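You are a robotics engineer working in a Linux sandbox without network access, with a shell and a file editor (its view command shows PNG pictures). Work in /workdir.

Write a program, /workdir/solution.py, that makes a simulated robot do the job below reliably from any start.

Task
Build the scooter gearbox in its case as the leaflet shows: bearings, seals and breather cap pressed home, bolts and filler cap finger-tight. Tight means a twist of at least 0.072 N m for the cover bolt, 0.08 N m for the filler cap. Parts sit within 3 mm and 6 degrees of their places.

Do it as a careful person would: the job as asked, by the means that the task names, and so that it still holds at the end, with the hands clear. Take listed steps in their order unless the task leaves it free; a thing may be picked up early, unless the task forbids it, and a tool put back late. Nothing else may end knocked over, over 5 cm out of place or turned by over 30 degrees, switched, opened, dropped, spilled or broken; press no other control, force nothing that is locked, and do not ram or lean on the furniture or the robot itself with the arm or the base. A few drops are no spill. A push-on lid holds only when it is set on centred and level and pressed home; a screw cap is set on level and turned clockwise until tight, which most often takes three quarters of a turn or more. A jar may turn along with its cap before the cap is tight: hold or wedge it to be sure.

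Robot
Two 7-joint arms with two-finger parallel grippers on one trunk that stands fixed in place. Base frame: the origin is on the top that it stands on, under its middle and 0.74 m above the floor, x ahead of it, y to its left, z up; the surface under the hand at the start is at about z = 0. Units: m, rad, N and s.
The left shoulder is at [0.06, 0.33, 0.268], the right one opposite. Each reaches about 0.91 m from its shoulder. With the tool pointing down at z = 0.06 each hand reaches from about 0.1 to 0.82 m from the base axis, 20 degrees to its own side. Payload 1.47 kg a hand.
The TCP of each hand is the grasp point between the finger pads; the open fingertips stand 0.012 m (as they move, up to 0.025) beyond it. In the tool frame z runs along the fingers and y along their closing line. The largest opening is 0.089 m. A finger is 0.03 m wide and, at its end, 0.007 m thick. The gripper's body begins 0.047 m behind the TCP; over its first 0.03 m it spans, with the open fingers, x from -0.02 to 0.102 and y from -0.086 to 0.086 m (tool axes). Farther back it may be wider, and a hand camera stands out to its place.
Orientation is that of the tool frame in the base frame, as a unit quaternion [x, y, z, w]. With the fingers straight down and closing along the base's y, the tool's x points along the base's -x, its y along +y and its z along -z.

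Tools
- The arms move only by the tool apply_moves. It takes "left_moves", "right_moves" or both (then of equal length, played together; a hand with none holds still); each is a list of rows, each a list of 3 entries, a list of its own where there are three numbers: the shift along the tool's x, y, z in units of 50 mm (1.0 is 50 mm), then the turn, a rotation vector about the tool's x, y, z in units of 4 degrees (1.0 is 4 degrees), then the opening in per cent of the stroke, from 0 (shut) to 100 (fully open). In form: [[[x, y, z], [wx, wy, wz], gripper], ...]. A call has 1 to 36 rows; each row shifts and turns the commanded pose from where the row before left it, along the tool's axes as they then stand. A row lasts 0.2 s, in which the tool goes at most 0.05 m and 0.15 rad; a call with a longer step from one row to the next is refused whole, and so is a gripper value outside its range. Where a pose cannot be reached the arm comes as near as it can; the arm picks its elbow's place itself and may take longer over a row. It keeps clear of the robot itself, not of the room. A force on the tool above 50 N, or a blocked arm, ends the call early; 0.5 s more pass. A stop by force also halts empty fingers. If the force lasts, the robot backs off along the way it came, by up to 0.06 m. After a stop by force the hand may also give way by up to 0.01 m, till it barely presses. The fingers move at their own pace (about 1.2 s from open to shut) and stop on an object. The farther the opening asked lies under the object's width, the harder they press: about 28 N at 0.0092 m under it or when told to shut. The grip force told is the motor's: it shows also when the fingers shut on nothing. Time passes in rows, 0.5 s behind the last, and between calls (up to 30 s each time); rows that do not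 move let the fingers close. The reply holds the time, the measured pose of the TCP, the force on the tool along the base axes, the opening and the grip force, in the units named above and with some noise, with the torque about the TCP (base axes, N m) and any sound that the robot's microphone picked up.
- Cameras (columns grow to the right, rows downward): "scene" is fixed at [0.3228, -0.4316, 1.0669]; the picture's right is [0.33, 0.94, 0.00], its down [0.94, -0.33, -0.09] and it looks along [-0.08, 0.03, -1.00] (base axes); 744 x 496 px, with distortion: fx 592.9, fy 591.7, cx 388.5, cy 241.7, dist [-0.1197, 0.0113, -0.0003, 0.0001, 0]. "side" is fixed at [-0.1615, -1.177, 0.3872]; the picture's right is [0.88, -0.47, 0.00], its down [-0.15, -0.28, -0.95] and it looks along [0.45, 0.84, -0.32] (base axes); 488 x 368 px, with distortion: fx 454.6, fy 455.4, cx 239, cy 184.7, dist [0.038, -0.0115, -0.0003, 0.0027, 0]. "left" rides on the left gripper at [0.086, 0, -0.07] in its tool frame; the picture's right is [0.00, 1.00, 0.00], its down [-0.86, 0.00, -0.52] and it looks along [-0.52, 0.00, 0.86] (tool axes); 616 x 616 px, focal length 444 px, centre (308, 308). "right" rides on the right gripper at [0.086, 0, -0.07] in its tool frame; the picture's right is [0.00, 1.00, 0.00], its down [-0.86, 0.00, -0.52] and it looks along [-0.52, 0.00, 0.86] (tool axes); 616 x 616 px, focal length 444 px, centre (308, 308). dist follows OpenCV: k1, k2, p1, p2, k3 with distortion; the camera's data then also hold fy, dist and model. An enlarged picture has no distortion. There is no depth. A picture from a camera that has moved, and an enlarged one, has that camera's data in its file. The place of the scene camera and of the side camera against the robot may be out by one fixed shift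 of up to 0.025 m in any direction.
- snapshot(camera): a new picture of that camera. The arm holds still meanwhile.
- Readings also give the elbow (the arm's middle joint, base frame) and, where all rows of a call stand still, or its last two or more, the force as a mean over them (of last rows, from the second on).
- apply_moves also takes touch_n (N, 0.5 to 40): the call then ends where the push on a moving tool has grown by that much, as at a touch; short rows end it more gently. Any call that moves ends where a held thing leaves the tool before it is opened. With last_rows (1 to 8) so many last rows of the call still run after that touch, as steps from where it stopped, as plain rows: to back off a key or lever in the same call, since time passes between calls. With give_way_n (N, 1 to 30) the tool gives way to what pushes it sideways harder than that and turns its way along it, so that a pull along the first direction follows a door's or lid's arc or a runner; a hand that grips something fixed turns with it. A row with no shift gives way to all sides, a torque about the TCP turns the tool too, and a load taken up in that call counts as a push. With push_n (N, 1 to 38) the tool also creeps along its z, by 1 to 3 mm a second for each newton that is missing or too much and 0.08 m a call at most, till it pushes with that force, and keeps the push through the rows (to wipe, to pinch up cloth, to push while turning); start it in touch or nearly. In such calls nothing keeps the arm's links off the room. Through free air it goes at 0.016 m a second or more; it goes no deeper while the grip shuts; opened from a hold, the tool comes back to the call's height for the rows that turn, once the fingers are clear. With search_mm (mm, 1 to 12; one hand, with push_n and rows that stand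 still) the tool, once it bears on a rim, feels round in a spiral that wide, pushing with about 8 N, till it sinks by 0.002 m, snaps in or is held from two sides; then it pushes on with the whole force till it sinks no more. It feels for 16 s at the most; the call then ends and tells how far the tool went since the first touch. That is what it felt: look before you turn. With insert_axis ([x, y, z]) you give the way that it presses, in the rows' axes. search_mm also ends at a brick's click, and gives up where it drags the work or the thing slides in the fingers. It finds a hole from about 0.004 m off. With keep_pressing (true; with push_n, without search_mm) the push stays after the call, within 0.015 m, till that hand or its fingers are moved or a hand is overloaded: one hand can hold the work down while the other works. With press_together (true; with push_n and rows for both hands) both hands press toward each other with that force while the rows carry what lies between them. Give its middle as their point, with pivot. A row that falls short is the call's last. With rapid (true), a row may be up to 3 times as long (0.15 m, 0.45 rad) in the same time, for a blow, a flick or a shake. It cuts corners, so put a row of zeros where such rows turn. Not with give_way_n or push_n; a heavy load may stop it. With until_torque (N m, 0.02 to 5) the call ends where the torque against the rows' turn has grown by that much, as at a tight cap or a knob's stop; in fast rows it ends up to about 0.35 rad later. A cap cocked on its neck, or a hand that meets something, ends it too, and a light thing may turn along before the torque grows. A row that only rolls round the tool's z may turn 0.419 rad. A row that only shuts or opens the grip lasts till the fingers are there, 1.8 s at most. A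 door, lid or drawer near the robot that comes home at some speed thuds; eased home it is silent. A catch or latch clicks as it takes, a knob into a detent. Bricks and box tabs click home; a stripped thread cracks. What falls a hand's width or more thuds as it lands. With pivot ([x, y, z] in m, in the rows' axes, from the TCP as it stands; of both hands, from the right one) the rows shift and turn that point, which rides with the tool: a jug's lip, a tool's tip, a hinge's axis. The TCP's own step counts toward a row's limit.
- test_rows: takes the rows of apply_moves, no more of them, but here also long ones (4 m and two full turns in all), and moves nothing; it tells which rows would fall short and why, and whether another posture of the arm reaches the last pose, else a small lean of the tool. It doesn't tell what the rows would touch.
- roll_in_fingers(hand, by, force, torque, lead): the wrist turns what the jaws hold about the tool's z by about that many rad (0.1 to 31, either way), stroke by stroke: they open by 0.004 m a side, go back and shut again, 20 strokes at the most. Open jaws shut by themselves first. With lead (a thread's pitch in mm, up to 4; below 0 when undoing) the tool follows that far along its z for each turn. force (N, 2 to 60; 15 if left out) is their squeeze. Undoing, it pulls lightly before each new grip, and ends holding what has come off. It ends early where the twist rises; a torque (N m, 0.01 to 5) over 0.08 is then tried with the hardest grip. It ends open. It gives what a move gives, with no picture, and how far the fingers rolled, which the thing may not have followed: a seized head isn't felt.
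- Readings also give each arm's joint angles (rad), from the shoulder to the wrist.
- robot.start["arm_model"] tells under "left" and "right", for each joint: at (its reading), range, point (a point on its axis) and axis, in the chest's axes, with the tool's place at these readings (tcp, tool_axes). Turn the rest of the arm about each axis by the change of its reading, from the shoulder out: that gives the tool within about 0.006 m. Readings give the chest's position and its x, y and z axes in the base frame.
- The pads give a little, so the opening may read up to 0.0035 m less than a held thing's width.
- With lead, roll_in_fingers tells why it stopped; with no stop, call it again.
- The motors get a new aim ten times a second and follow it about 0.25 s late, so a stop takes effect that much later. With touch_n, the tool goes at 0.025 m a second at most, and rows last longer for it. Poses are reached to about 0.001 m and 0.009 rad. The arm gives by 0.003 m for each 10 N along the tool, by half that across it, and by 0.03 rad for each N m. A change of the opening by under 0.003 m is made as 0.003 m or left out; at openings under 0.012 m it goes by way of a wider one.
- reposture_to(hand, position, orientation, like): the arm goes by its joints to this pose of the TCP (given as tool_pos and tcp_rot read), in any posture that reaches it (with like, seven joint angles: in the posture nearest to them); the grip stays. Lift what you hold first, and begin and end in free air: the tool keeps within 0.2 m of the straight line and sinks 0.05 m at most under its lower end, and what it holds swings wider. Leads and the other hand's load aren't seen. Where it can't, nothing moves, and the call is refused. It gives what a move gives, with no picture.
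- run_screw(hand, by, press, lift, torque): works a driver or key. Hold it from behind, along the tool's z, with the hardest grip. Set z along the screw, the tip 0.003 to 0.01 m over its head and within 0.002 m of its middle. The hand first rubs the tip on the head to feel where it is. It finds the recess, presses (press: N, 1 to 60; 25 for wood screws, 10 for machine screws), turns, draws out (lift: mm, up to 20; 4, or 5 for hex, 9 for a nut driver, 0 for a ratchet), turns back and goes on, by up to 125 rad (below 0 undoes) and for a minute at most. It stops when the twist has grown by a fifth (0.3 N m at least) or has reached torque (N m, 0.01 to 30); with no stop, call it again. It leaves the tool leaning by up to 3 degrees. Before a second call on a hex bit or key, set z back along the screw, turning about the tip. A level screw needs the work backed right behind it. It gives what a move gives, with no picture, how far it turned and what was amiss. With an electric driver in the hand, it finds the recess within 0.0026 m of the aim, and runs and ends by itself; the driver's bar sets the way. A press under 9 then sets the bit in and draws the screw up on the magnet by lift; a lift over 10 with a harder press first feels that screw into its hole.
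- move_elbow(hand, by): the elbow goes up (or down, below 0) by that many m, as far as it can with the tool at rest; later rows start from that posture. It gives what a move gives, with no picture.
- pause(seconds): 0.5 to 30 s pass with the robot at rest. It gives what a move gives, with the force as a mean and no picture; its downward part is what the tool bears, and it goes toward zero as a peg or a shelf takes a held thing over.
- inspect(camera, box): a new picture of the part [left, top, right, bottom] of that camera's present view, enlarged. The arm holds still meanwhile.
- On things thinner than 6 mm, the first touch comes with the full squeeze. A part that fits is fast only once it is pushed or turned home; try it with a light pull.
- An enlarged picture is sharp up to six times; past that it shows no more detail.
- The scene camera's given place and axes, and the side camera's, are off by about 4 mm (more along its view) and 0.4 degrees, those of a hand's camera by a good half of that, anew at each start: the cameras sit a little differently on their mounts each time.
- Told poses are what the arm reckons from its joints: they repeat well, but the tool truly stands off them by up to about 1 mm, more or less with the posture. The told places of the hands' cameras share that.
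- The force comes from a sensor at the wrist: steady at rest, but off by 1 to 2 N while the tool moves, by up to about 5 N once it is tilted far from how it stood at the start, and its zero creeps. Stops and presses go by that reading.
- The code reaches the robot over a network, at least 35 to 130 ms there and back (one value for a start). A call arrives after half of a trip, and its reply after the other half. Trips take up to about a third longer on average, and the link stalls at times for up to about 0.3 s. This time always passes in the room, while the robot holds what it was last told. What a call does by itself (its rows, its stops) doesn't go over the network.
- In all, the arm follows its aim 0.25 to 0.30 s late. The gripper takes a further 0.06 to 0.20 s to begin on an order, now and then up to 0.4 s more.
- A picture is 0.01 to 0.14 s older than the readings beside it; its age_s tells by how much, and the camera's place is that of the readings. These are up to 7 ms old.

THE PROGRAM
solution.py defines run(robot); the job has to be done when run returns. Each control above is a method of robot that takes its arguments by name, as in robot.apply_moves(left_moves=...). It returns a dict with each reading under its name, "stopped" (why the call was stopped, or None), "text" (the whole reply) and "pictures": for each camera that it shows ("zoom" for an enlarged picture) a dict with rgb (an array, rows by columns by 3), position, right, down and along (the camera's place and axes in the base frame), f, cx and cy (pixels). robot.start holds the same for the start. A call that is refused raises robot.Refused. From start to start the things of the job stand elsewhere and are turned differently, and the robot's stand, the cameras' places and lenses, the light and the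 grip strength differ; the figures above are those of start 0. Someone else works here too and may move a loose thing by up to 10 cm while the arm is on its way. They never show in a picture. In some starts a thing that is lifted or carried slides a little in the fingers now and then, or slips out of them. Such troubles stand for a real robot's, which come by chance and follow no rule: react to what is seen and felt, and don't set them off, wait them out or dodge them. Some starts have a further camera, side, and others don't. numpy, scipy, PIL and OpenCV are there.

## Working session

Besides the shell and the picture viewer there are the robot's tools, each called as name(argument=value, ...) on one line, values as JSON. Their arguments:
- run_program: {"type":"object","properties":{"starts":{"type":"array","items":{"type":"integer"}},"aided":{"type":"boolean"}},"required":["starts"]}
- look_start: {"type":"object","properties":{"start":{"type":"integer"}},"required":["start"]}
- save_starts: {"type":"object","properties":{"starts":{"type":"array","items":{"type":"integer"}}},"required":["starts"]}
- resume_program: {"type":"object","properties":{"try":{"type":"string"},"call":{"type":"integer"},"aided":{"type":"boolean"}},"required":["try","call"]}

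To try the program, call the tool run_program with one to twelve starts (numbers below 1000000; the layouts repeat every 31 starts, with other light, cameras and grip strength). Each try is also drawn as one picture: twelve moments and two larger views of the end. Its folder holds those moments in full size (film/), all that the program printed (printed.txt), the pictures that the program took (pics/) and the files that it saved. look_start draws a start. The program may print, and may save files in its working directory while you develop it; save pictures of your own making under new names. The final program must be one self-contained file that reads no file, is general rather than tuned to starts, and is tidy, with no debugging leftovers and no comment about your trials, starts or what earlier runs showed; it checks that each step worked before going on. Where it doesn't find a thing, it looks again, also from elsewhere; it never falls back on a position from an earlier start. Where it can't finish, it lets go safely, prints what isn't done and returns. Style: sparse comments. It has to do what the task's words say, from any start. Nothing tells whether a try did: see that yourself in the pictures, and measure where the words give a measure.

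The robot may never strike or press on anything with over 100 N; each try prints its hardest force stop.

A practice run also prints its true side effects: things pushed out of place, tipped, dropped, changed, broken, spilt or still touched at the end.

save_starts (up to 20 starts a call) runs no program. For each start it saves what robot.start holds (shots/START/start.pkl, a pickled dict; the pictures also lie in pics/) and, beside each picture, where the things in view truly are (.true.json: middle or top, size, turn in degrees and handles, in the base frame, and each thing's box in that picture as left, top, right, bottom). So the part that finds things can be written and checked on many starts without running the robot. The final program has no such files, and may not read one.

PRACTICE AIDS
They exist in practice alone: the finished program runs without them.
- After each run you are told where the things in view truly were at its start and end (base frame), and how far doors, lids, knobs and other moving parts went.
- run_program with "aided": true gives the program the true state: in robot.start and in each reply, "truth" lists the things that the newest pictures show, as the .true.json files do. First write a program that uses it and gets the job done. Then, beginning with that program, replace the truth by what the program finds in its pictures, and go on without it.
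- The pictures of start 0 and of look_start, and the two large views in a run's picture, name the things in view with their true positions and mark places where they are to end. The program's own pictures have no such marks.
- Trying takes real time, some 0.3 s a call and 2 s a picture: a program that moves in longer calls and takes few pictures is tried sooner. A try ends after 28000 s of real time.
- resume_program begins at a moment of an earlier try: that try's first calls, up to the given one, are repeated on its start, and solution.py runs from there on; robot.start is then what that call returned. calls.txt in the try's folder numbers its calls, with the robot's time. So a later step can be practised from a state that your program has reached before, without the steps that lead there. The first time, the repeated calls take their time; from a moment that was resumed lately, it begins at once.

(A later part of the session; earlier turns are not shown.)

```bash
cd /workdir && cat src/c_vision.py
```

```text
# Vision

LENS = np.array([86.0, 0.0, -70.0])
LENS_AXES = np.array([[0, -0.8546, -0.5193], [1, 0, 0], [0, -0.5193, 0.8546]])
FOCAL, PIXELS = 444.0, 616
TABLE_COLOUR = np.array([1.27, 1.0, 0.805])


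def sample(image, uv):
    uv = uv.astype(np.float32)
    return cv2.remap(image, uv[..., 0], uv[..., 1], cv2.INTER_LINEAR, borderMode=cv2.BORDER_REPLICATE)


def gradients(image, blur):
    """Slopes of each colour channel as parts of the local brightness."""
    image = image.astype(np.float32)
    light = 8 * (cv2.GaussianBlur(image.mean(2), (0, 0), 3)[..., None] + 25)
    cv2.GaussianBlur(image, (0, 0), blur, dst=image)
    return cv2.Sobel(image, cv2.CV_32F, 1, 0) / light, cv2.Sobel(image, cv2.CV_32F, 0, 1) / light


def edge_directions(image, blur):
    """The doubled angle of the edge at each pixel, as a vector that is shorter where the edge is faint."""
    gx, gy = gradients(image, blur)
    xx, yy, xy = (np.einsum("ijk,ijk->ij", a, b) for a, b in ((gx, gx), (gy, gy), (gx, gy)))
    return np.dstack([xx - yy, 2 * xy]) / (np.hypot(xx - yy, 2 * xy)[..., None] + (0.0175 / blur) ** 2)


def doubled(normals):
    x, y = normals.T
    return np.c_[x * x - y * y, 2 * x * y]


class View:
    """A picture of the hand camera. All views share the mount, which corrects its told place, and its colour gains."""

    def __init__(self, picture, tool, mount, gains):
        self.rgb = np.ascontiguousarray(picture["rgb"])
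        axes = np.stack([picture[k] for k in ("right", "down", "along")], 1)
        self.told = pose(1000 * np.asarray(picture["position"]), turn_of(axes))
        self.f = picture["f"]
        self.centre = np.array([picture["cx"], picture["cy"]]) - 0.5
        self.tool, self.mount, self.gains = tool, mount, gains
        self.smooth = cv2.GaussianBlur(self.rgb, (0, 0), 0.7)

    @cached_property
    def slopes(self):
        return gradients(self.rgb, 1.0)

    @property
    def camera(self):
        return self.told @ self.mount

    def project(self, points):
        local = carry(inverse(self.camera), points)
        return self.centre + self.f * local[..., :2] / np.maximum(local[..., 2:], 1.0)

    def shows(self, uv, margin=3):
        return (uv > margin).all(-1) & (uv < np.array(self.rgb.shape[1::-1]) - 1 - margin).all(-1)

    def grain(self, point):
        """Size of a pixel at a point."""
        return carry(inverse(self.camera), point)[2] / self.f

    def foot(self, height):
        """Where the middle of the picture meets a level plane."""
        camera = self.camera
        ray = camera[:3, :3] @ np.r_[(np.array(self.rgb.shape[1::-1]) / 2 - self.centre) / self.f, 1]
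        return camera[:3, 3] + ray * (height - camera[2, 3]) / ray[2]

    def sighted(self, edges, place):
        """The edge points that can show in this picture: places, tangents and pixels."""
        if callable(edges):
            edges = edges(carry(inverse(place), self.camera[:3, 3]))
        points = carry(place, edges[:, :3])
        outward = edges[:, 3:5] @ place[:3, :2].T
        uv = self.project(points)
        sight = self.camera[:3, 3] - points
        facing = (outward * sight).sum(1) / np.linalg.norm(sight, axis=1)
        seen = self.shows(uv) & ((edges[:, 5] == 0) | (facing * edges[:, 5] > 0.08))
        tangents = np.c_[-edges[:, 4], edges[:, 3], ~edges[:, 3:5].any(1)] @ place[:3, :3].T
        return points[seen], tangents[seen], uv[seen]

    def across(self, points, tangents):
        """The normals of edges in the picture."""
        along = self.project(points + 0.1 * tangents) - self.project(points)
        return along[:, ::-1] * (1, -1) / np.linalg.norm(along, axis=1, keepdims=True)

    def colours(self, probe, place):
        uv = self.sighted(probe, place)[2]
        return self.gains * (sample(self.smooth, uv[None])[0] + 2.0) if len(uv) else np.zeros((0, 3))

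    def tinted(self, kind, place):
        """How well the colours at a place suit a kind of part, from 0 to 1."""
        around = self.colours(circle(kind.radius + 5, -kind.height / 2), place)
        light = np.median(around.mean(1)) if len(around) else self.smooth.mean()
        shares = []
        for tint, probe in kind.probes:
            colours = self.colours(probe, place)
            if len(colours) < 4:
                return 0.0
            a, b, spread_a, spread_b, darkest, brightest = TINTS[tint]
            off = (np.log(colours[:, :2] / colours[:, 1:]) - (a, b)) / (spread_a, spread_b)
            lit = colours.mean(1) / light
            shares.append(np.mean((lit > darkest) * (lit < brightest) / (1 + (off ** 2).sum(1) ** 3)))
        return float(np.prod(np.clip(np.array(shares) / 0.7, 0, 1)))

    def match(self, edges, place, reach):
        """For each edge point in sight: its place, its normal in the picture, how far off the nearest edge is."""
        points, tangents, uv = self.sighted(edges, place)
        if not len(points):
            return points, uv, np.zeros(0), np.zeros(0)
        normal = self.across(points, tangents)
        window = max(1.5, reach / self.grain(points.mean(0)))
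        steps = np.arange(-np.ceil(window + 1), np.ceil(window + 1) + 0.1, 0.5)
        probes = uv[:, None] + steps[:, None] * normal[:, None]
        gx, gy = (sample(slope, probes) for slope in self.slopes)
        nx, ny = normal.T[:, :, None, None]
        across = np.linalg.norm(gx * nx + gy * ny, axis=2)
        askew = np.linalg.norm(gy * nx - gx * ny, axis=2)
        before, here, after = across[:, :-2], across[:, 1:-1], across[:, 2:]
        peak = (here > before) & (here >= after) & (here > 0.012) & (here > 2 * askew[:, 1:-1])
        merit = peak * np.sqrt(here) * np.exp(-(steps[1:-1] / window) ** 2)
        pick = np.arange(len(points)), merit.argmax(1)
        a, b, c = before[pick], here[pick], after[pick]
        offset = steps[1:-1][pick[1]] + 0.25 * (a - c) / np.minimum(a - 2 * b + c, -1e-9)
        found = merit[pick] > 0
        return points, normal, np.where(found, offset, 0), found * b / (b + 0.02)


class Plan:
    """A view redrawn on the xy plane of a frame, with the directions of its edges."""

    def __init__(self, view, frame, half, step):
        self.frame, self.step = frame, step
        self.middle = int(half / step)
        corner = inverse(view.camera) @ self.frame_at((0, 0))
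        lens = np.array([(view.f, 0, view.centre[0]), (0, view.f, view.centre[1]), (0, 0, 1)])
        warp = partial(cv2.warpPerspective, M=lens @ corner[:3, (0, 1, 3)] * (step, step, 1),
                       dsize=(2 * self.middle + 1,) * 2, flags=cv2.WARP_INVERSE_MAP | cv2.INTER_LINEAR)
        self.valid = warp(np.pad(np.ones(np.subtract(view.rgb.shape[:2], 8), np.uint8), 4))
        coarse = step / view.grain(frame[:3, 3])
        source = cv2.GaussianBlur(view.rgb, (0, 0), coarse / 2) if coarse > 1.3 else view.rgb
        self.directions = edge_directions(warp(source, borderMode=cv2.BORDER_REPLICATE), 0.7) * self.valid[..., None]

    def response(self, edges):
        """How well the edges fit, from 0 to 1, with their origin at each cell."""
        cells = edges[:, :2] / self.step
        half = int(abs(cells).max()) + 2
        kernel = np.zeros((2 * half + 1, 2 * half + 1, 2), np.float32)
        column, row = (np.round(cells).astype(int) + half).T
        np.add.at(kernel, (row, column), doubled(edges[:, 3:5]) / len(edges))
        return sum(cv2.filter2D(self.directions[..., i].copy(), -1, kernel[..., i].copy(), borderType=cv2.BORDER_CONSTANT)
                   for i in (0, 1))

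    def agreement(self, edges):
        """How well edges given in the plan's frame fit, from 0 to 1."""
        column, row = np.clip(np.round(edges[:, :2] / self.step).astype(int) + self.middle, 0, 2 * self.middle).T
        fits = self.directions[row, column] * doubled(edges[:, 3:5])
        return float(fits.sum() / max(self.valid[row, column].sum(), 0.6 * len(edges)))

    def peaks(self, score, least, apart, count):
        tops = (score > least) & (score == ndimage.maximum_filter(score, 2 * int(apart / self.step) + 1))
        cells = np.argwhere(tops)[np.argsort(-score[tops])[:count]]
        return [(float(score[tuple(cell)]), tuple(cell)) for cell in cells]

    def frame_at(self, cell):
        return self.frame @ level((cell[1] - self.middle) * self.step, (cell[0] - self.middle) * self.step, 0)


def white_balance(views):
    """Colour gains that give the table, which fills most of the views, its usual tint."""
    colours = np.vstack([view.smooth[::8, ::8].reshape(-1, 3) for view in views]) + 2.0
    return TABLE_COLOUR / np.median(colours / colours[:, 1:2], 0)


def best_turn(view, edges, place, period):
    """Turns a pose about its axis to where the edges fit best; gives how well they do, and the pose."""
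    count = int(period * np.linalg.norm(edges[:, :2], axis=1).max()) + 3
    places = [place @ level(0, 0, 0, period * i / count) for i in range(count)]
    return max(((float(np.mean([0, *view.match(edges, turned, 0.7)[3]])), turned) for turned in places),
               key=lambda entry: entry[0])


def search_round(view, kind, centre, half):
    """Likely poses of a round part whose top lies on the xy plane of the frame centre."""
    step = max(0.7 * view.grain(centre[:3, 3]), half / 350, kind.detail)
    heights = np.unique(kind.rims[:, 2])
    plans = [Plan(view, centre @ level(0, 0, z), half + kind.radius, step) for z in heights]
    scores = np.mean([plan.response(kind.rims[kind.rims[:, 2] == z]) for plan, z in zip(plans, heights)], 0)
    return [(score, plans[-1].frame_at(cell)) for score, cell in plans[-1].peaks(scores, 0.3, min(half / 10, 4), 80)]


def search_flange(view, kind, centre, half):
    """Likely poses of the case, gasket or cover, from pairs of holes."""
    plan = Plan(view, centre, half + kind.radius, 0.7)
    lugs = np.max([plan.response(circle(radius, 0)) for radius in (4.2, 6.1)], 0) + plan.response(circle(LUG, 0))
    found = [(cell[1] - plan.middle + 1j * (cell[0] - plan.middle)) * plan.step for _, cell in plan.peaks(lugs, 0.7, 8, 20)]
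    holes = [complex(*hole) for hole in BOLT_HOLES + DOWEL_HOLES]
    guesses = []
    for (p, q), (a, b) in product(combinations(found, 2), permutations(holes, 2)):
        if abs(abs(q - p) / abs(b - a) - 1) < 0.04:
            yaw = np.angle((q - p) / (b - a))
            origin = (p + q - (a + b) * np.exp(1j * yaw)) / 2
            guesses.append(centre @ level(origin.real, origin.imag, 0, yaw))
    guesses.sort(key=lambda guess: -plan.agreement(moved(kind.rims, inverse(centre) @ guess)))
    fitted = [fit([view], kind.edges, guess, (3, 3, 4, 0.01, 0.01, 0.03), (3, 1.5)) for guess in guesses[:2]]
    return [(share, place) for place, share in fitted]


def search(view, kind, centre=None, half=190):
    """The poses at which a part shows in a view, by shape and tint, with scores from 0 to 1, the best first."""
    centre = level(*view.foot(kind.top)) if centre is None else centre
    guesses = (search_flange if kind.period > np.pi else search_round)(view, kind, centre, half)
    if 30 * DEG < kind.period < np.pi:
        guesses = [best_turn(view, kind.edges, place, kind.period) for _, place in guesses if view.tinted(kind, place) > 0.4]
    scored = [(score * view.tinted(kind, place), place) for score, place in guesses]
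    return sorted((entry for entry in scored if entry[0] > 0.3), key=lambda entry: -entry[0])


def cast(view, edges, place, frame):
    """A thing's edges as they show on the xy plane of a frame."""
    points, tangents, _ = view.sighted(edges, place)
    eye = carry(inverse(frame), view.camera[:3, 3])
    rays = carry(inverse(frame), [points, points + 0.1 * tangents]) - eye
    here, there = eye - rays * eye[2] / rays[..., 2:]
    along = (there - here)[:, :2] / np.linalg.norm(there - here, axis=1, keepdims=True)
    return np.c_[here, along[:, 1], -along[:, 0]]


def search_fallen(view, kind, centre, half):
    """Likely poses, with scores, of a part of any attitude whose middle lies about on the xy plane of a frame."""
    if not kind.profile:
        return search_flange(view, kind, centre, half)
    plan = Plan(view, centre, half + kind.size, max(kind.size / 20, 0.8 * view.grain(centre[:3, 3])))
    found = []
    for tilt in np.arange(0, kind.topple + 1, 15) * DEG:
        for bearing in np.linspace(0, 2 * np.pi, int(min(40, 4 * kind.height + 8) * np.sin(tilt)) + 1, endpoint=False):
            attitude = level(0, 0, 0, bearing) @ pose(turn=(0, tilt, 0)) @ pose((0, 0, kind.height / 2))
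            edges = cast(view, kind.edges, centre @ attitude, centre)
            if len(edges) > 20:
                peaks = plan.peaks(plan.response(edges), 0.3, kind.size / 2, 4)
                found += [((score - 0.25) * len(edges) ** 0.5, plan.frame_at(cell) @ attitude) for score, cell in peaks]
    return [(score * view.tinted(kind, place), place) for score, place in found]


def leading(scored, count, alike):
    """The best of some scored poses, without those that are like a better one."""
    places = []
    for score, place in sorted(scored, key=lambda entry: -entry[0]):
        if score > 0 and len(places) < count and not any(alike(place, other) for other in places):
            places.append(place)
    return places


def settle(views, kind, guesses):
    """Fits poses of any attitude to the views; gives them with how well they suit the worst view, the best first."""
    def suits(view, place):
        place = fit([view], kind.edges, place, (0.5, 0.5, 0.5, 0.003, 0.003, 0.003), (1, 0.35))[0] if views[1:] else place
        return view.tinted(kind, place) ** 0.5 * np.mean([0, *view.match(kind.edges, place, 0.3)[3]])

    reaches = np.geomspace(max(2.5, kind.size / 18), 0.7 if views[1:] else 0.35, 4)
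    places = [fit(views, kind.edges, guess, (6, 6, 6, 0.15, 0.15, 0.03), reaches)[0] for guess in guesses]
    return sorted(((min(suits(view, place) for view in views), place) for place in places), key=lambda entry: -entry[0])


def along_sight(first, second, kind, place):
    """Moves a pose along the first view's line of sight to where it suits the second view best."""
    sight = kind.middle(place) - first.camera[:3, 3]
    return max((pose(sight * share) @ place for share in np.linspace(-0.07, 0.07, 21)),
               key=lambda slid: np.mean([0, *second.match(kind.edges, slid, 0.8)[3]]))


def measure(view, kind, centre, half, spread):
    """The pose of a part that is expected near centre, by shape alone, and the share of its edges that show."""
    guesses = [place for _, place in (search_flange if kind.period > np.pi else search_round)(view, kind, centre, half)[:4]]
    if 0 < kind.period < np.pi:
        guesses = [best_turn(view, kind.edges, place, kind.period)[1] for place in guesses]
    return max((fit([view], kind.edges, guess, spread) for guess in guesses + [centre]), key=lambda entry: entry[1])


def search_about(view, kind, place, pivot, spread):
    """Likely poses of a part that has shifted along and turned about the axes of a pivot by up to about spread."""
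    points, tangents, _ = view.sighted(kind.edges, place)
    few = slice(None, None, len(points) // 250 + 1)
    expected = doubled(view.across(points[few], tangents[few]))
    arms = carry(inverse(pivot), points[few])
    random = np.random.default_rng(0)
    best = np.zeros((12, 6))
    for scale, blur in ((1, 1), (0.4, 0.8), (0.2, 0.55), (0.08, 0.35)):
        field = edge_directions(view.rgb, max(0.8, blur * max(0.35, kind.radius / 70) / view.grain(place[:3, 3])))
        changes = best[:, None] + scale * np.asarray(spread) * random.normal(size=(len(best), 400, 6))
        changes[:, 0] = best
        scores = []
        for family in changes:
            shifted = arms @ Rotation.from_rotvec(family[:, 3:]).as_matrix().mT + family[:, None, :3]
            uv = view.project(carry(pivot, shifted))
            fits = (sample(field, uv) * expected).sum(2) * view.shows(uv)
            scores.append(fits.mean(1) - 0.003 * ((family / spread) ** 2).sum(1))
        best = changes[np.arange(len(best)), np.argmax(scores, 1)]
    order = np.argsort(-np.max(scores, 1))
    return [pivot @ pose(change[:3], change[3:]) @ inverse(pivot) @ place for change in best[order[:5]]]


def fit(views, edges, start, spread, reaches=(1.0, 0.5, 0.25), mount_spread=None):
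    """Moves a thing's edges onto those in the views; gives its pose and the share of edges that were found.

    spread tells how far the pose may be from start: along, then about, the thing's own axes.
    With mount_spread the camera's mount is fitted as well; its turns are about the tool's axes.
    """
    spreads = np.r_[spread, mount_spread if mount_spread is not None else []]
    mount = views[0].mount
    first_mount = mount.copy()
    change = np.zeros(len(spreads))
    place = start
    for reach in np.repeat(reaches, 3):
        rows, targets, hits = [np.diag(1 / spreads)], [-change / spreads], []
        for view in views:
            points, normal, offset, weight = view.match(edges, place, reach)
            camera = view.camera
            local = carry(inverse(camera), points)
            grain = local[:, 2] / view.f
            pull = np.c_[normal, -(normal * local[:, :2]).sum(1) / local[:, 2]]
            world = pull @ camera[:3, :3].T
            slope = np.c_[world @ start[:3, :3], np.cross(points - place[:3, 3], world) @ start[:3, :3]]
            if mount_spread is not None:
                slope = np.c_[slope, -pull, -np.cross(local, pull) @ LENS_AXES.T]
            miss = offset * grain
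            noise = np.maximum(0.06, 0.5 * grain)
            trust = np.sqrt(weight / (1 + (miss / np.maximum(0.5 * reach, 0.6 * grain)) ** 2) ** 2) / noise
            rows.append(slope * trust[:, None])
            targets.append(miss * trust)
            hits.append((weight > 0) & (abs(miss) < np.maximum(0.15, 0.9 * grain)))
        change += np.linalg.lstsq(np.vstack(rows), np.concatenate(targets), rcond=None)[0]
        place = start @ pose(change[:3], change[3:6])
        if mount_spread is not None:
            mount[:] = first_mount @ pose(change[6:9], change[9:] @ LENS_AXES)
    hits = np.concatenate(hits)
    return place, float(hits.sum() / max(len(hits), 20))
```

```bash
cd /workdir && cat src/d_hand.py src/e_bench.py
```

```text
# The arm

STROKE = 88.8
SHOULDER = np.array([60.0, -330.0, 268.0])
FLIPPING_PLACE = upright(260, -430, 250, 90 * DEG)
FLIPPED_REACH = 540.0
GIVE = np.array([0.14, 0.14, 0.3])  # mm for each N


def tip_reach(opening):
    """How far the fingertips stand beyond the TCP."""
    return float(np.interp(opening, (0, 13, 27, 40, 53, 71, 89), (24.2, 24.8, 24.8, 24.0, 22.5, 18.2, 12.1)))


def bearing_of(point):
    return np.arctan2(point[1] - SHOULDER[1], point[0] - SHOULDER[0])


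def wrist_of(tool):
    return carry(tool, (0, 0, -247))


def span(tool):
    """Distance from the shoulder to the wrist's centre when the wrist is not flipped."""
    wrist = wrist_of(tool)
    return float(np.hypot(distance(wrist, SHOULDER) - 76, wrist[2] - SHOULDER[2]))


def cramped(tool):
    """Whether the elbow would have to fold past its end for a pose, unless the wrist is flipped."""
    return span(tool) < 146


def wrist_angle(tool, flipped):
    return wrap(bearing_of(wrist_of(tool)) + (0.75 if flipped else np.pi) - yaw_of(tool))


def strain(tool):
    """How awkward a pose is for the arm; 100 or more if it is out of reach."""
    inward = distance(tool[:3, 3], SHOULDER) - distance(wrist_of(tool), SHOULDER)
    beyond = span(tool) > 610 or inward > 150 or abs(wrist_angle(tool, cramped(tool))) > 2.7
    return 100 * beyond + 2 * cramped(tool) + max(inward, 0) / 30


def drawn_back(tool, by):
    """A pose moved back, as steeply as a part between the fingers allows."""
    way = tool[:3, (0, 2)] @ tool[2, (0, 2)]
    return pose(by * way / np.linalg.norm(way)) @ tool


def off_the_base(tool, least=215):
    """A pose moved out from the arm's base so far that the hand can turn freely."""
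    out = tool[:2, 3] - SHOULDER[:2]
    return pose((*out * max(least / np.linalg.norm(out) - 1, 0), 0)) @ tool


def at_height(tool, height):
    return pose((0, 0, height - tool[2, 3])) @ tool


def between(start, end, step):
    """Poses along a straight line, one for each row."""
    shift, turn = end[:3, 3] - start[:3, 3], turn_of(inverse(start) @ end)
    count = int(max(np.linalg.norm(shift) / step, np.linalg.norm(turn) / 0.14)) + 1
    return [pose(shift * i / count) @ start @ pose(turn=turn * i / count) for i in range(1, count + 1)]


class Arm:
    def __init__(self, start, side):
        self.model = model = start["arm_model"][side]
        self.chest = pose(1000 * np.asarray(start["chest position"]))
        self.tool = pose(1000 * np.asarray(model["tcp"]), turn_of(np.transpose(model["tool_axes"])))
        self.limits = np.transpose(model["range"])[:, :6] + [[0.05], [-0.05]]

    def forward(self, joints):
        chain = self.chest
        for at, point, axis, angle in zip(self.model["at"], self.model["point"], self.model["axis"], joints):
            pivot = 1000 * np.asarray(point)
            chain = chain @ pose(pivot, np.asarray(axis) * (angle - at)) @ pose(-pivot)
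        return chain @ self.tool

    def posture(self, tool, flipped):
        """Joint angles for a tool pose, with the elbow up."""
        seed = np.array([0.8, -0.5, -0.6, 2.5, 2.7, -1] if flipped else [0, -0.5, 0, 2.5, 0, 1])
        seed[0] += bearing_of(tool[:3, 3])

        def misfit(joints):
            error = inverse(tool) @ self.forward([*joints, 0])
            return np.r_[error[:3, 3], 200 * (error[:3, 2] - (0, 0, 1)), (joints - seed) * (0.3, 0.3, 3, 0.3, 6, 0.3)]

        joints = least_squares(misfit, seed, bounds=self.limits, ftol=1e-3).x
        return np.r_[joints, yaw_of(inverse(self.forward([*joints, 0])) @ tool)]


class Hand:
    def __init__(self, robot, side):
        self.robot, self.side = robot, side
        self.reply = robot.start
        self.asked = STROKE
        self.arm = Arm(robot.start, side) if 'arm_model' in robot.start else dev_arm(side)
        self.mount, self.gains = np.eye(4), np.ones(3)
        self.lens = None
        self.aim = self.pose
        self.holds = 0.0
        self.left_at = None
        self.snapped = False

    def reading(self, name):
        return np.asarray(self.reply[f"{self.side}_{name}"], float)

    @property
    def pose(self):
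        return pose(1000 * self.reading("tool_pos"), Rotation.from_quat(self.reading("tcp_rot")).as_rotvec())

    @property
    def xyz(self):
        return self.pose[:3, 3]

    @property
    def opening(self):
        return 1000 * float(self.reading("opening"))

    @property
    def tips(self):
        """Height of the fingertips."""
        return self.xyz[2] - tip_reach(self.opening)

    @property
    def force(self):
        return self.reading("force")

    @property
    def twist(self):
        return float(self.reading("torque")[2])

    @property
    def flipped(self):
        return bool(abs(self.reading("joint angles")[4]) > np.pi / 2)

    def use(self, control, **arguments):
        """Calls a control; gives the reason if it was stopped."""
        self.reply = getattr(self.robot, control)(**arguments)
        self.snapped |= any(line.startswith("heard") and "snap" in line for line in self.reply["text"].splitlines())
        if self.holds:
            self.left_at = self.xyz
        if self.opening < self.holds - 4:
            self.aim, self.holds = self.pose, 0.0
            raise Trouble("the part slipped out of the fingers")
        if "out of reach" in self.reply["text"]:
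            self.aim = self.pose
            raise OutOfReach("the arm cannot reach there")
        return self.reply["stopped"]

    def follow(self, path, **options):
        """Takes the commanded pose through a list of poses, one for each row."""
        grip = float(np.clip(100 * self.asked / STROKE, 0, 100))
        stopped = None
        while path and not stopped:
            poses, path = [self.aim, *path[:36]], path[36:]
            steps = [inverse(a) @ b for a, b in zip(poses, poses[1:])]
            rows = [[list(np.round(step[:3, 3] / 50, 6)), list(np.round(turn_of(step) / (4 * DEG), 6)), grip]
                    for step in steps]
            stopped = self.use("apply_moves", **{f"{self.side}_moves": rows}, **options)
            self.aim = poses[-1]
        if stopped:
            self.aim = at_height(min(poses, key=lambda tool: apart(tool, self.pose, 50)), self.xyz[2])
        if np.linalg.norm(self.force) < 3 and apart(self.aim, self.pose, 100) > 2.5:
            self.aim = self.pose
        return stopped

    def stay(self, rows, **options):
        return self.follow([self.aim] * rows, **options)

    def line(self, target, step=40.0, rest=0, **options):
        return self.follow(between(self.aim, target, step) + [target] * rest, **options)

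    def through(self, corners):
        legs = [leg for leg in zip([self.aim] + corners, corners) if not np.allclose(*leg, atol=1e-3)]
        return self.follow([tool for leg in legs for tool in between(*leg, 45)] + corners[-1:])

    def arc(self, target, least):
        """Poses that lead round the arm's base to over a target, turning the way that the wrist allows."""
        first, last = off_the_base(self.aim, least), off_the_base(target, least)
        swing = wrap(bearing_of(last[:3, 3]) - bearing_of(first[:3, 3]))
        wrist = self.reading("joint angles")[6]
        turn = swing + wrist - wrap(wrist + swing - yaw_of(last) + yaw_of(first))
        lean = turn_of(inverse(level(0, 0, 0, turn) @ first) @ last)
        radii = [distance(tool[:3, 3], SHOULDER) for tool in (first, last)]
        length = np.hypot(max(radii) * swing, radii[1] - radii[0])
        corners = []
        for share in np.linspace(0, 1, int(max(length / 42, abs(turn) / 0.13)) + 2):
            corner = level(0, 0, 0, share * turn) @ first @ pose(turn=share * lean)
            spoke = level(*SHOULDER, bearing_of(first[:3, 3]) + share * swing)
            corner[:3, 3] = carry(spoke, (np.interp(share, (0, 1), radii), 0, 0))
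            corners.append(corner)
        return [self.aim, *corners, target]

    def shift(self, x=0.0, y=0.0, z=0.0, **options):
        return self.line(pose((x, y, z)) @ self.aim, **options)

    def rise_to(self, height, **options):
        if self.aim[2, 3] < height - 1:
            return self.shift(z=height - self.aim[2, 3], **options)
        return None

    def grip(self, opening):
        self.asked, self.holds = opening, 0.0
        self.stay(2)

    def roll(self, by, lead):
        """Screws clockwise, stroke by stroke; gives how far, and whether the twist rose."""
        self.holds = 0.0
        stopped = self.use("roll_in_fingers", hand=self.side, by=by, force=15, torque=0.1, lead=lead)
        self.aim, self.asked = self.pose, self.opening
        return float(self.reply["fingers rolled"]), bool(stopped)

    def bear_down(self, force):
        """Builds up a straight push, cancelling the side force that the arm's give brings."""
        for _ in range(8):
            wanting = force - self.force[2]
            if wanting < 1.5 or self.shift(*GIVE * (*self.force[:2], -min(wanting + 1, 13)), step=1.5):
                break

    def ease(self):
        """Takes the strain off the tool without moving it."""
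        if np.linalg.norm(self.aim[:3, 3] - self.xyz) > 1.2:
            self.line(pose(self.xyz - self.aim[:3, 3]) @ self.aim, step=3)

    def swing(self, target, flipped):
        """Goes through free air by the joints, in stages if the robot finds no way in one."""
        for stages in (1, 4, 8):
            try:
                way = np.linspace(self.reading("joint angles"), self.arm.posture(target, flipped), stages + 1)[1:]
                for tool, joints in zip([*map(self.arm.forward, way[:-1]), target], way):
                    stopped = self.use("reposture_to", hand=self.side, position=list(tool[:3, 3] / 1000),
                                       orientation=list(Rotation.from_matrix(tool[:3, :3]).as_quat()), like=list(joints))
                    self.aim = self.pose if stopped else tool
                    if stopped:
                        raise Trouble("the arm met something on its way")
                return
            except self.robot.Refused:
                continue
        self.line(target)

    def travel(self, target, flipped=False):
        if distance(self.xyz, SHOULDER) < 210:
            self.line(off_the_base(self.aim))
        if flipped != self.flipped:
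            self.swing(FLIPPING_PLACE, self.flipped)
            self.swing(FLIPPING_PLACE, flipped)
        self.swing(off_the_base(target), flipped)
        if distance(target[:3, 3], SHOULDER) < 215:
            self.line(target)

    def view(self, box=None):
        """Takes a picture. Once the lens's place on the hand is known, the picture is tied to the last reading."""
        if box is None:
            picture = self.robot.snapshot(camera=self.side)["pictures"][self.side]
        else:
            picture = self.robot.inspect(camera=self.side, box=[int(v) for v in box])["pictures"]["zoom"]
        view = View(picture, self.pose, self.mount, self.gains)
        if self.lens is not None:
            view.told = self.pose @ self.lens
        return view

    def view_of(self, points, margin):
        """An enlarged picture that takes in the points and a margin round them."""
        local = (carry(inverse(self.pose), np.atleast_2d(points)) - LENS) @ LENS_AXES
        depth = np.maximum(local[:, 2:], 20)
        uv = PIXELS / 2 + FOCAL * local[:, :2] / depth
        low, high = (uv - FOCAL * margin / depth).min(0), (uv + FOCAL * margin / depth).max(0)
        size = int(np.clip((high - low).max(), PIXELS / 6 + 1, PIXELS))
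        left, top = np.clip((low + high - size) / 2, 0, PIXELS - size).astype(int)
        return self.view((left, top, left + size, top + size))


# The table

KIT = {CASE: 1, COVER: 1, GASKET: 1, FINAL_GEAR: 1, COUNTERSHAFT: 1, LARGE_BEARING: 1, MEDIUM_BEARING: 1,
       SMALL_BEARING: 1, OUTPUT_SEAL: 1, INPUT_SEAL: 1, FILLER: 1, WASHER: 1, BOLT: 4, DOWEL: 2, BREATHER: 1,
       OUTPUT_SHAFT: 1, INPUT_SHAFT: 1}
OUTLOOKS = ((100, -680, 0), (255, -690, 0), (410, -670, 0), (410, -410, 15), (320, -420, 90), (400, -160, 110),
            (170, -150, 180))
TRAVEL_HEIGHT = 210.0
LEAFLET = 235.0  # behind the middle of the case


def outline(kind, place):
    """Discs (x, y, radius, top) that cover a thing."""
    discs = [(0, 0, z, radius) for radius, z in kind.profile]
    if kind.period > np.pi:
        discs = [(*centre, 0, LUG) for centre in BOLT_HOLES + DOWEL_HOLES]
        discs += [(*centre, -38 if kind is CASE else 0, radius + WALL) for centre, radius in CAVITY]
    if kind is COVER:
        discs += [(*INPUT, 12, 18), (*OUTPUT, 12, 21), (*NIPPLE, 12, 7)]
    if kind is CASE:
        discs += [(*point[:3], WALL / 2) for point in contour(WALL / 2, 0)[::2]]
        discs += [(x, y, -54, 35) for x in (-83, -42, 0, 42, 83) for y in (-36, 36)]
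    x, y, z = carry(place, np.array(discs)[:, :3]).T
    return np.c_[x, y, np.array(discs)[:, 3], z]


@cache
def hull(opening):
    """Points that fill the gripper and the wrist, in the tool's frame."""
    half = opening / 2
    slices = ((-15, 15, half + 7, 0), (-11, 11, half + 14, 8), (-15, 15, half + 7, 20), (-20, 20, half + 24, 38),
              (-20, 20, half + 42, 48), (18, 102, 50, 68), (-45, 45, 60, 95), (-45, 45, 45, 140), (-50, 50, 50, 200))
    return np.array([(x, y, tip_reach(opening) - back) for first, last, width, back in slices
                     for x in np.linspace(first, last, 7) for y in np.linspace(-width, width, 9)])


def room(tool, opening, discs):
    """The narrowest gap between the gripper and the discs; a gap above a disc counts fourfold."""
    points = carry(tool, hull(round(opening)))
    discs = discs[discs[:, 3] > points[:, 2].min() - 10]
    gaps = np.maximum(cdist(points[:, :2], discs[:, :2]) - discs[:, 2], 4 * (points[:, 2:] - discs[:, 3]))
    return float(gaps.min(initial=99))


def leeway_of(kind, place, discs):
    """The narrowest gap between a part and the discs."""
    foot = min(carry(place, circle(kind.radius, z)[:, :3])[:, 2].min() for z in (0, -kind.height))
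    aside = np.linalg.norm(discs[:, :2] - place[:2, 3], axis=1) - discs[:, 2] - kind.radius - kind.height * np.sin(tilt_of(place))
    return float(np.maximum(aside, foot - discs[:, 3]).min())


def other_way_up(kind, place):
    return place @ pose((0, 0, -kind.height), (np.pi, 0, 0))


def at_rest(kind, place):
    """A fallen part's pose, put on the table if it nearly is; of two like ends the upper one is taken as its top."""
    if kind.profile:
        lowest = min(carry(place, circle(*corner)[:, :3])[:, 2].min() for corner in kind.profile)
        place = pose((0, 0, -lowest * (lowest < 3.5))) @ place
    return other_way_up(kind, place) if kind.topple == 90 and tilt_of(place) > 90 * DEG else place


class Bench:
    """Keeps track of where the case and the loose parts are."""

    def __init__(self, hand):
        self.hand = hand
        self.case = None
        self.layer = (CASE, CASE.top)
        self.built_up = CASE.top
        self.wanted = dict(KIT)
        self.loose = []
        self.fitted = []
        self.stands = []
        self.tried = []
        self.last_seen = {}

    def go_over(self, tool, flipped=False, height=TRAVEL_HEIGHT, near=40.0):
        """Goes to a pose from above; unless it is near, the arm takes a new posture for it."""
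        hand = self.hand
        turn = np.linalg.norm(turn_of(inverse(hand.pose) @ tool))
        if distance(hand.xyz, tool[:3, 3]) >= near or turn > 0.2 or flipped != hand.flipped:
            hand.rise_to(height)
            hand.travel(at_height(tool, max(height, tool[2, 3])), flipped)
        else:
            hand.rise_to(tool[2, 3])
        hand.line(tool, rest=1)

    def carry_to(self, tool, flipped, kind, held):
        """Takes a held part to a pose, level and as low as is safe."""
        hand = self.hand
        if flipped != hand.flipped or cramped(tool) and hand.reading("joint angles")[1] > 0:
            return self.go_over(tool, flipped)
        way = hand.arc(tool, 215 if kind.radius < 50 else 260)
        discs = self.obstacles(max(way, key=lambda corner: corner[0, 3]))[:-1]
        for height in np.arange(max(tool[2, 3], hand.aim[2, 3]), 300, 8):
            way = [at_height(corner, height) for corner in way]
            if min(min(room(at_height(corner, height - 10), hand.opening, discs), leeway_of(kind, corner @ held, discs))
                   for corner in way) > 14:
                break
        dbg("carry", height, height - tool[2, 3])
        try:
            if hand.through(way + [tool]):
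                raise Trouble(f"the {kind.name} met something on its way")
        except OutOfReach:
            self.go_over(tool, flipped, near=0)

    def watch(self, x, y, yaw, short):
        """Holds the camera high and so far short of a spot."""
        tool = upright(0, 0, 0, yaw, -15 * DEG)
        lens = np.array([x - short * np.cos(yaw), y - short * np.sin(yaw), 350])
        self.go_over(pose(lens - carry(tool, LENS)) @ tool)

    def overlook(self, shift):
        """Views of the whole work place."""
        views = []
        for x, y, yaw in OUTLOOKS:
            self.watch(x + shift, y + shift, yaw * DEG, 35)
            views += [self.hand.view((left, 0, left + 390, 390)) for left in (0, 226)]
        self.hand.gains[:] = white_balance(views)
        return views

    def credit(self, kind, point):
        """How far to trust a find: less on the leaflet, whose drawings look like parts, and where one was not there."""
        on_leaflet = self.case is not None and point[0] > self.case[0, 3] + LEAFLET - 10
        return 0.5 ** (on_leaflet + sum(other is kind and distance(point, spot) < 10 for other, spot in self.tried))

    def behind_case(self, point, eye):
        sight = [eye + (point - eye) * (eye[2] - z) / (eye[2] - point[2]) for z in (point[2], max(point[2], 70))]
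        return self.case is not None and beyond_cavity(carry(inverse(self.case), sight)).min() < WALL

    def taken(self, point, radius):
        """Whether a known thing lies at a point."""
        discs = np.vstack([outline(*thing) for thing in self.loose + self.fitted] + [(0, 1e3, 0, 0)])
        return (np.linalg.norm(discs[:, :2] - point[:2], axis=1) < discs[:, 2] + min(radius, 20) - 3).any()

    def places(self, kind):
        return [place for other, place in self.loose if other is kind]

    def forget(self, place):
        self.loose = [thing for thing in self.loose if thing[1] is not place]

    def survey(self, shift=0.0):
        """Finds all loose parts anew, the larger and clearer ones first."""
        self.loose, views = [], self.overlook(shift)
        for kind in filter(self.wanted.get, KIT):
            found = [(score * self.credit(kind, place[:3, 3]), place, view) for view in views
                     for score, place in search(view, kind) if score > 0.45 and place[1, 3] < 10]
            for _, place, view in sorted(found, key=lambda entry: -entry[0]):
                point = place[:3, 3]
                if (len(self.places(kind)) == self.wanted[kind] or self.behind_case(point, view.camera[:3, 3])
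                        or self.taken(point, kind.radius)):
                    continue
                if kind is WASHER:
                    place = best_turn(view, RAILS, place, np.pi)[1]
                self.loose.append((kind, level(*point[:2], kind.top, yaw_of(place))))
                self.last_seen[kind] = self.loose[-1][1][:3, 3]
                if kind is CASE:
                    self.case = self.loose[-1][1]
        dbg("missing", [(kind.name, self.wanted[kind] - len(self.places(kind))) for kind in KIT if len(self.places(kind)) < self.wanted[kind]], self.hand.gains)

    def calibrate(self):
        """Finds the camera's true place on the hand by turning the wrist over the case."""
        hand, (x, y, _) = self.hand, self.where(CASE)[:3, 3]
        hand.mount[:] = np.eye(4)
        yaws = bearing_of((x, y)) + np.array([45, 135, 225, 315]) * DEG
        self.go_over(upright(x, y, 235, yaws[0]))
        views = []
        for height, yaw in zip([235] * 4 + [130] * 4, [*yaws, *yaws[::-1]]):
            hand.line(upright(x, y, height, yaw), rest=1)
            views.append(hand.view())
        places = [place for view in views[:4] for _, place in search(view, CASE, level(x, y, CASE.top), 30)[:1]]
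        if len(places) < 4:
            raise Trouble("the case does not show from all sides")
        case = level(*np.mean(places, 0)[:2, 3], CASE.top, yaw_of(places[0]))
        offsets = [(case - place)[:3, 3] @ view.camera[:3, :3] for view, place in zip(views, places)]
        hand.mount[:] = hand.mount @ pose(np.mean(offsets, 0))
        for count, reaches in ((4, (3, 2, 1, 0.5)), (8, (1.5, 1, 0.6))):
            case, share = fit(views[:count], CASE.edges, case, (5, 5, 0.01, 0.005, 0.005, 0.03), reaches,
                              (3, 3, 5, 0.01, 0.01, 1e-6))
        dbg("calibrated", share, hand.mount[:3, 3], turn_of(hand.mount) / DEG)
        if share < 0.35:
            raise Trouble("the views of the case disagree")
        self.forget(self.where(CASE))
        self.case, self.fitted, self.wanted[CASE] = case, [(CASE, case)], 0
        lens = np.mean([inverse(view.tool) @ view.told for view in views], 0)
        hand.lens = pose(lens[:3, 3], turn_of(lens))

    def note_stands(self):
        ends = [self.where(kind)[:2, 3] for kind in (INPUT_SHAFT, OUTPUT_SHAFT)]
        self.stands = [(*at, 25, 16) for at in np.linspace(*ends, 7)]
        self.stands += [(*place[:2, 3], 21, 16) for place in self.places(BOLT)]

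    def where(self, kind):
        """The pose of the nearest loose part of a kind; looks round again if one is missing."""
        for shift in (0, 50, -50):
            if len(self.places(kind)) < (1 if shift else self.wanted[kind]):
                self.survey(shift)
        if self.case is None:
            raise GiveUp("the case is nowhere to be seen")
        if self.places(kind):
            return min(self.places(kind), key=lambda place: distance(place[:3, 3], SHOULDER))
        place = self.hunt(kind, self.last_seen.get(kind, self.case[:3, 3]))
        if place is None:
            raise GiveUp(f"the {kind.name} is nowhere to be seen")
        return place

    def peer(self, spot, turn, short):
        """Points the camera down at a spot, from a side that is turned against the way to the arm's base."""
        x, y = off_the_base(level(min(spot[0], 420), np.clip(spot[1], -760, -90), 0), 230)[:2, 3]
        self.watch(x, y, bearing_of((x, y)) + np.pi + turn * DEG, short)

    def sightings(self, kind, spot, half):
        """Close views of what may be a stray part near a spot, each with the poses that suit it best."""
        look, lowest = kind.fallen, min(kind.radius, kind.height / 2)
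        heights = [lowest] + [kind.top - kind.height / 2] * (kind.top - kind.height / 2 > lowest + 8)
        if beyond_cavity(carry(inverse(self.case), (*spot, 0))) < 30 + half:
            heights += [lowest + 24, lowest + 46, lowest + 68]
        view = self.hand.view_of([(*spot, z) for z in heights], half + 5 + kind.size)

        def same_spot(a, b):
            return distance(*view.project([kind.middle(a), kind.middle(b)])) * view.grain(a[:3, 3]) < 0.8 * kind.size

        others = [place for other, place in self.loose + self.fitted if other is kind]
        found = [(score, place) for z in heights for score, place in search_fallen(view, look, level(*spot, z), half)
                 if not any(same_spot(place, other) for other in others)]
        for guess in leading(found, half // 10 if kind.profile else 1, same_spot):
            if any(same_spot(guess, other) for other in others):
                continue
            close = self.hand.view_of(kind.middle(guess), 1.3 * kind.size + 10)
            guesses = search_fallen(close, look, level(*kind.middle(guess)), 0.3 * kind.size + 10)
            fits = settle([close], look, leading(guesses, 8, lambda a, b: a[:3, 2] @ b[:3, 2] > 0.95))
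            dbg("sighting", kind.middle(guess), *[f"{s:.2f}/{tilt_of(p) / DEG:.0f}" for s, p in fits[:3]])
            if fits and fits[0][0] > 0.4 and not any(same_spot(fits[0][1], other) for other in others):
                others.append(fits[0][1])
                yield close, [place for _, place in fits[:3]]

    def examine(self, kind, spot, turn, half, least):
        """The pose of a stray part near a spot, if two views from different sides agree on one."""
        self.peer(spot, turn, 0)
        sightings, look = list(self.sightings(kind, spot, half)), kind.fallen
        for side in (-turn, 0) if sightings else ():
            self.peer(spot, side, 130)
            fits = []
            for close, guesses in sightings:
                other = self.hand.view_of(kind.middle(guesses[0]), kind.size + 20)
                fits += settle([close, other], look, [along_sight(close, other, look, guess) for guess in guesses])[:1]
                dbg("second", kind.middle(fits[-1][1]), fits[-1][0], tilt_of(fits[-1][1]) / DEG)
            score, place = max(fits, key=lambda entry: entry[0])
            if score > least:
                return place
        return None

    def hunt(self, kind, near):
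        """Finds a part that may lie in any attitude, beginning near a point; each find is checked from right above."""
        steps = np.array(sorted(product(range(-2, 3), repeat=2), key=np.linalg.norm))
        for turn, shift, least in ((80, 0, 0.52), (-80, 55, 0.45)):
            for spot in near[:2] + shift + 110 * steps:
                if -80 < spot[0] < 560 and -850 < spot[1] < 20 and distance(spot, SHOULDER) > 40:
                    place = self.examine(kind, spot, turn, 60, 0.4)
                    if place is not None:
                        place = self.examine(kind, kind.middle(place)[:2], -turn, 20, least)
                    if place is not None:
                        return at_rest(kind, place)
        return None

    def obstacles(self, place):
        """Discs for all that stands round a place, the arm's base last; the leaflet stands close behind the parts."""
        discs = [outline(*thing) for thing in self.loose + self.fitted] + self.stands
        back = max(place[0, 3] + 40, self.case[0, 3] + LEAFLET)
        discs += [(back + 1000 + 0.3 * z, place[1, 3], 1000, z + 20) for z in range(0, 200, 20)]
        return np.vstack(discs + [(0, 0, 1e4, -1), (*SHOULDER[:2], 83, 400)])
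```

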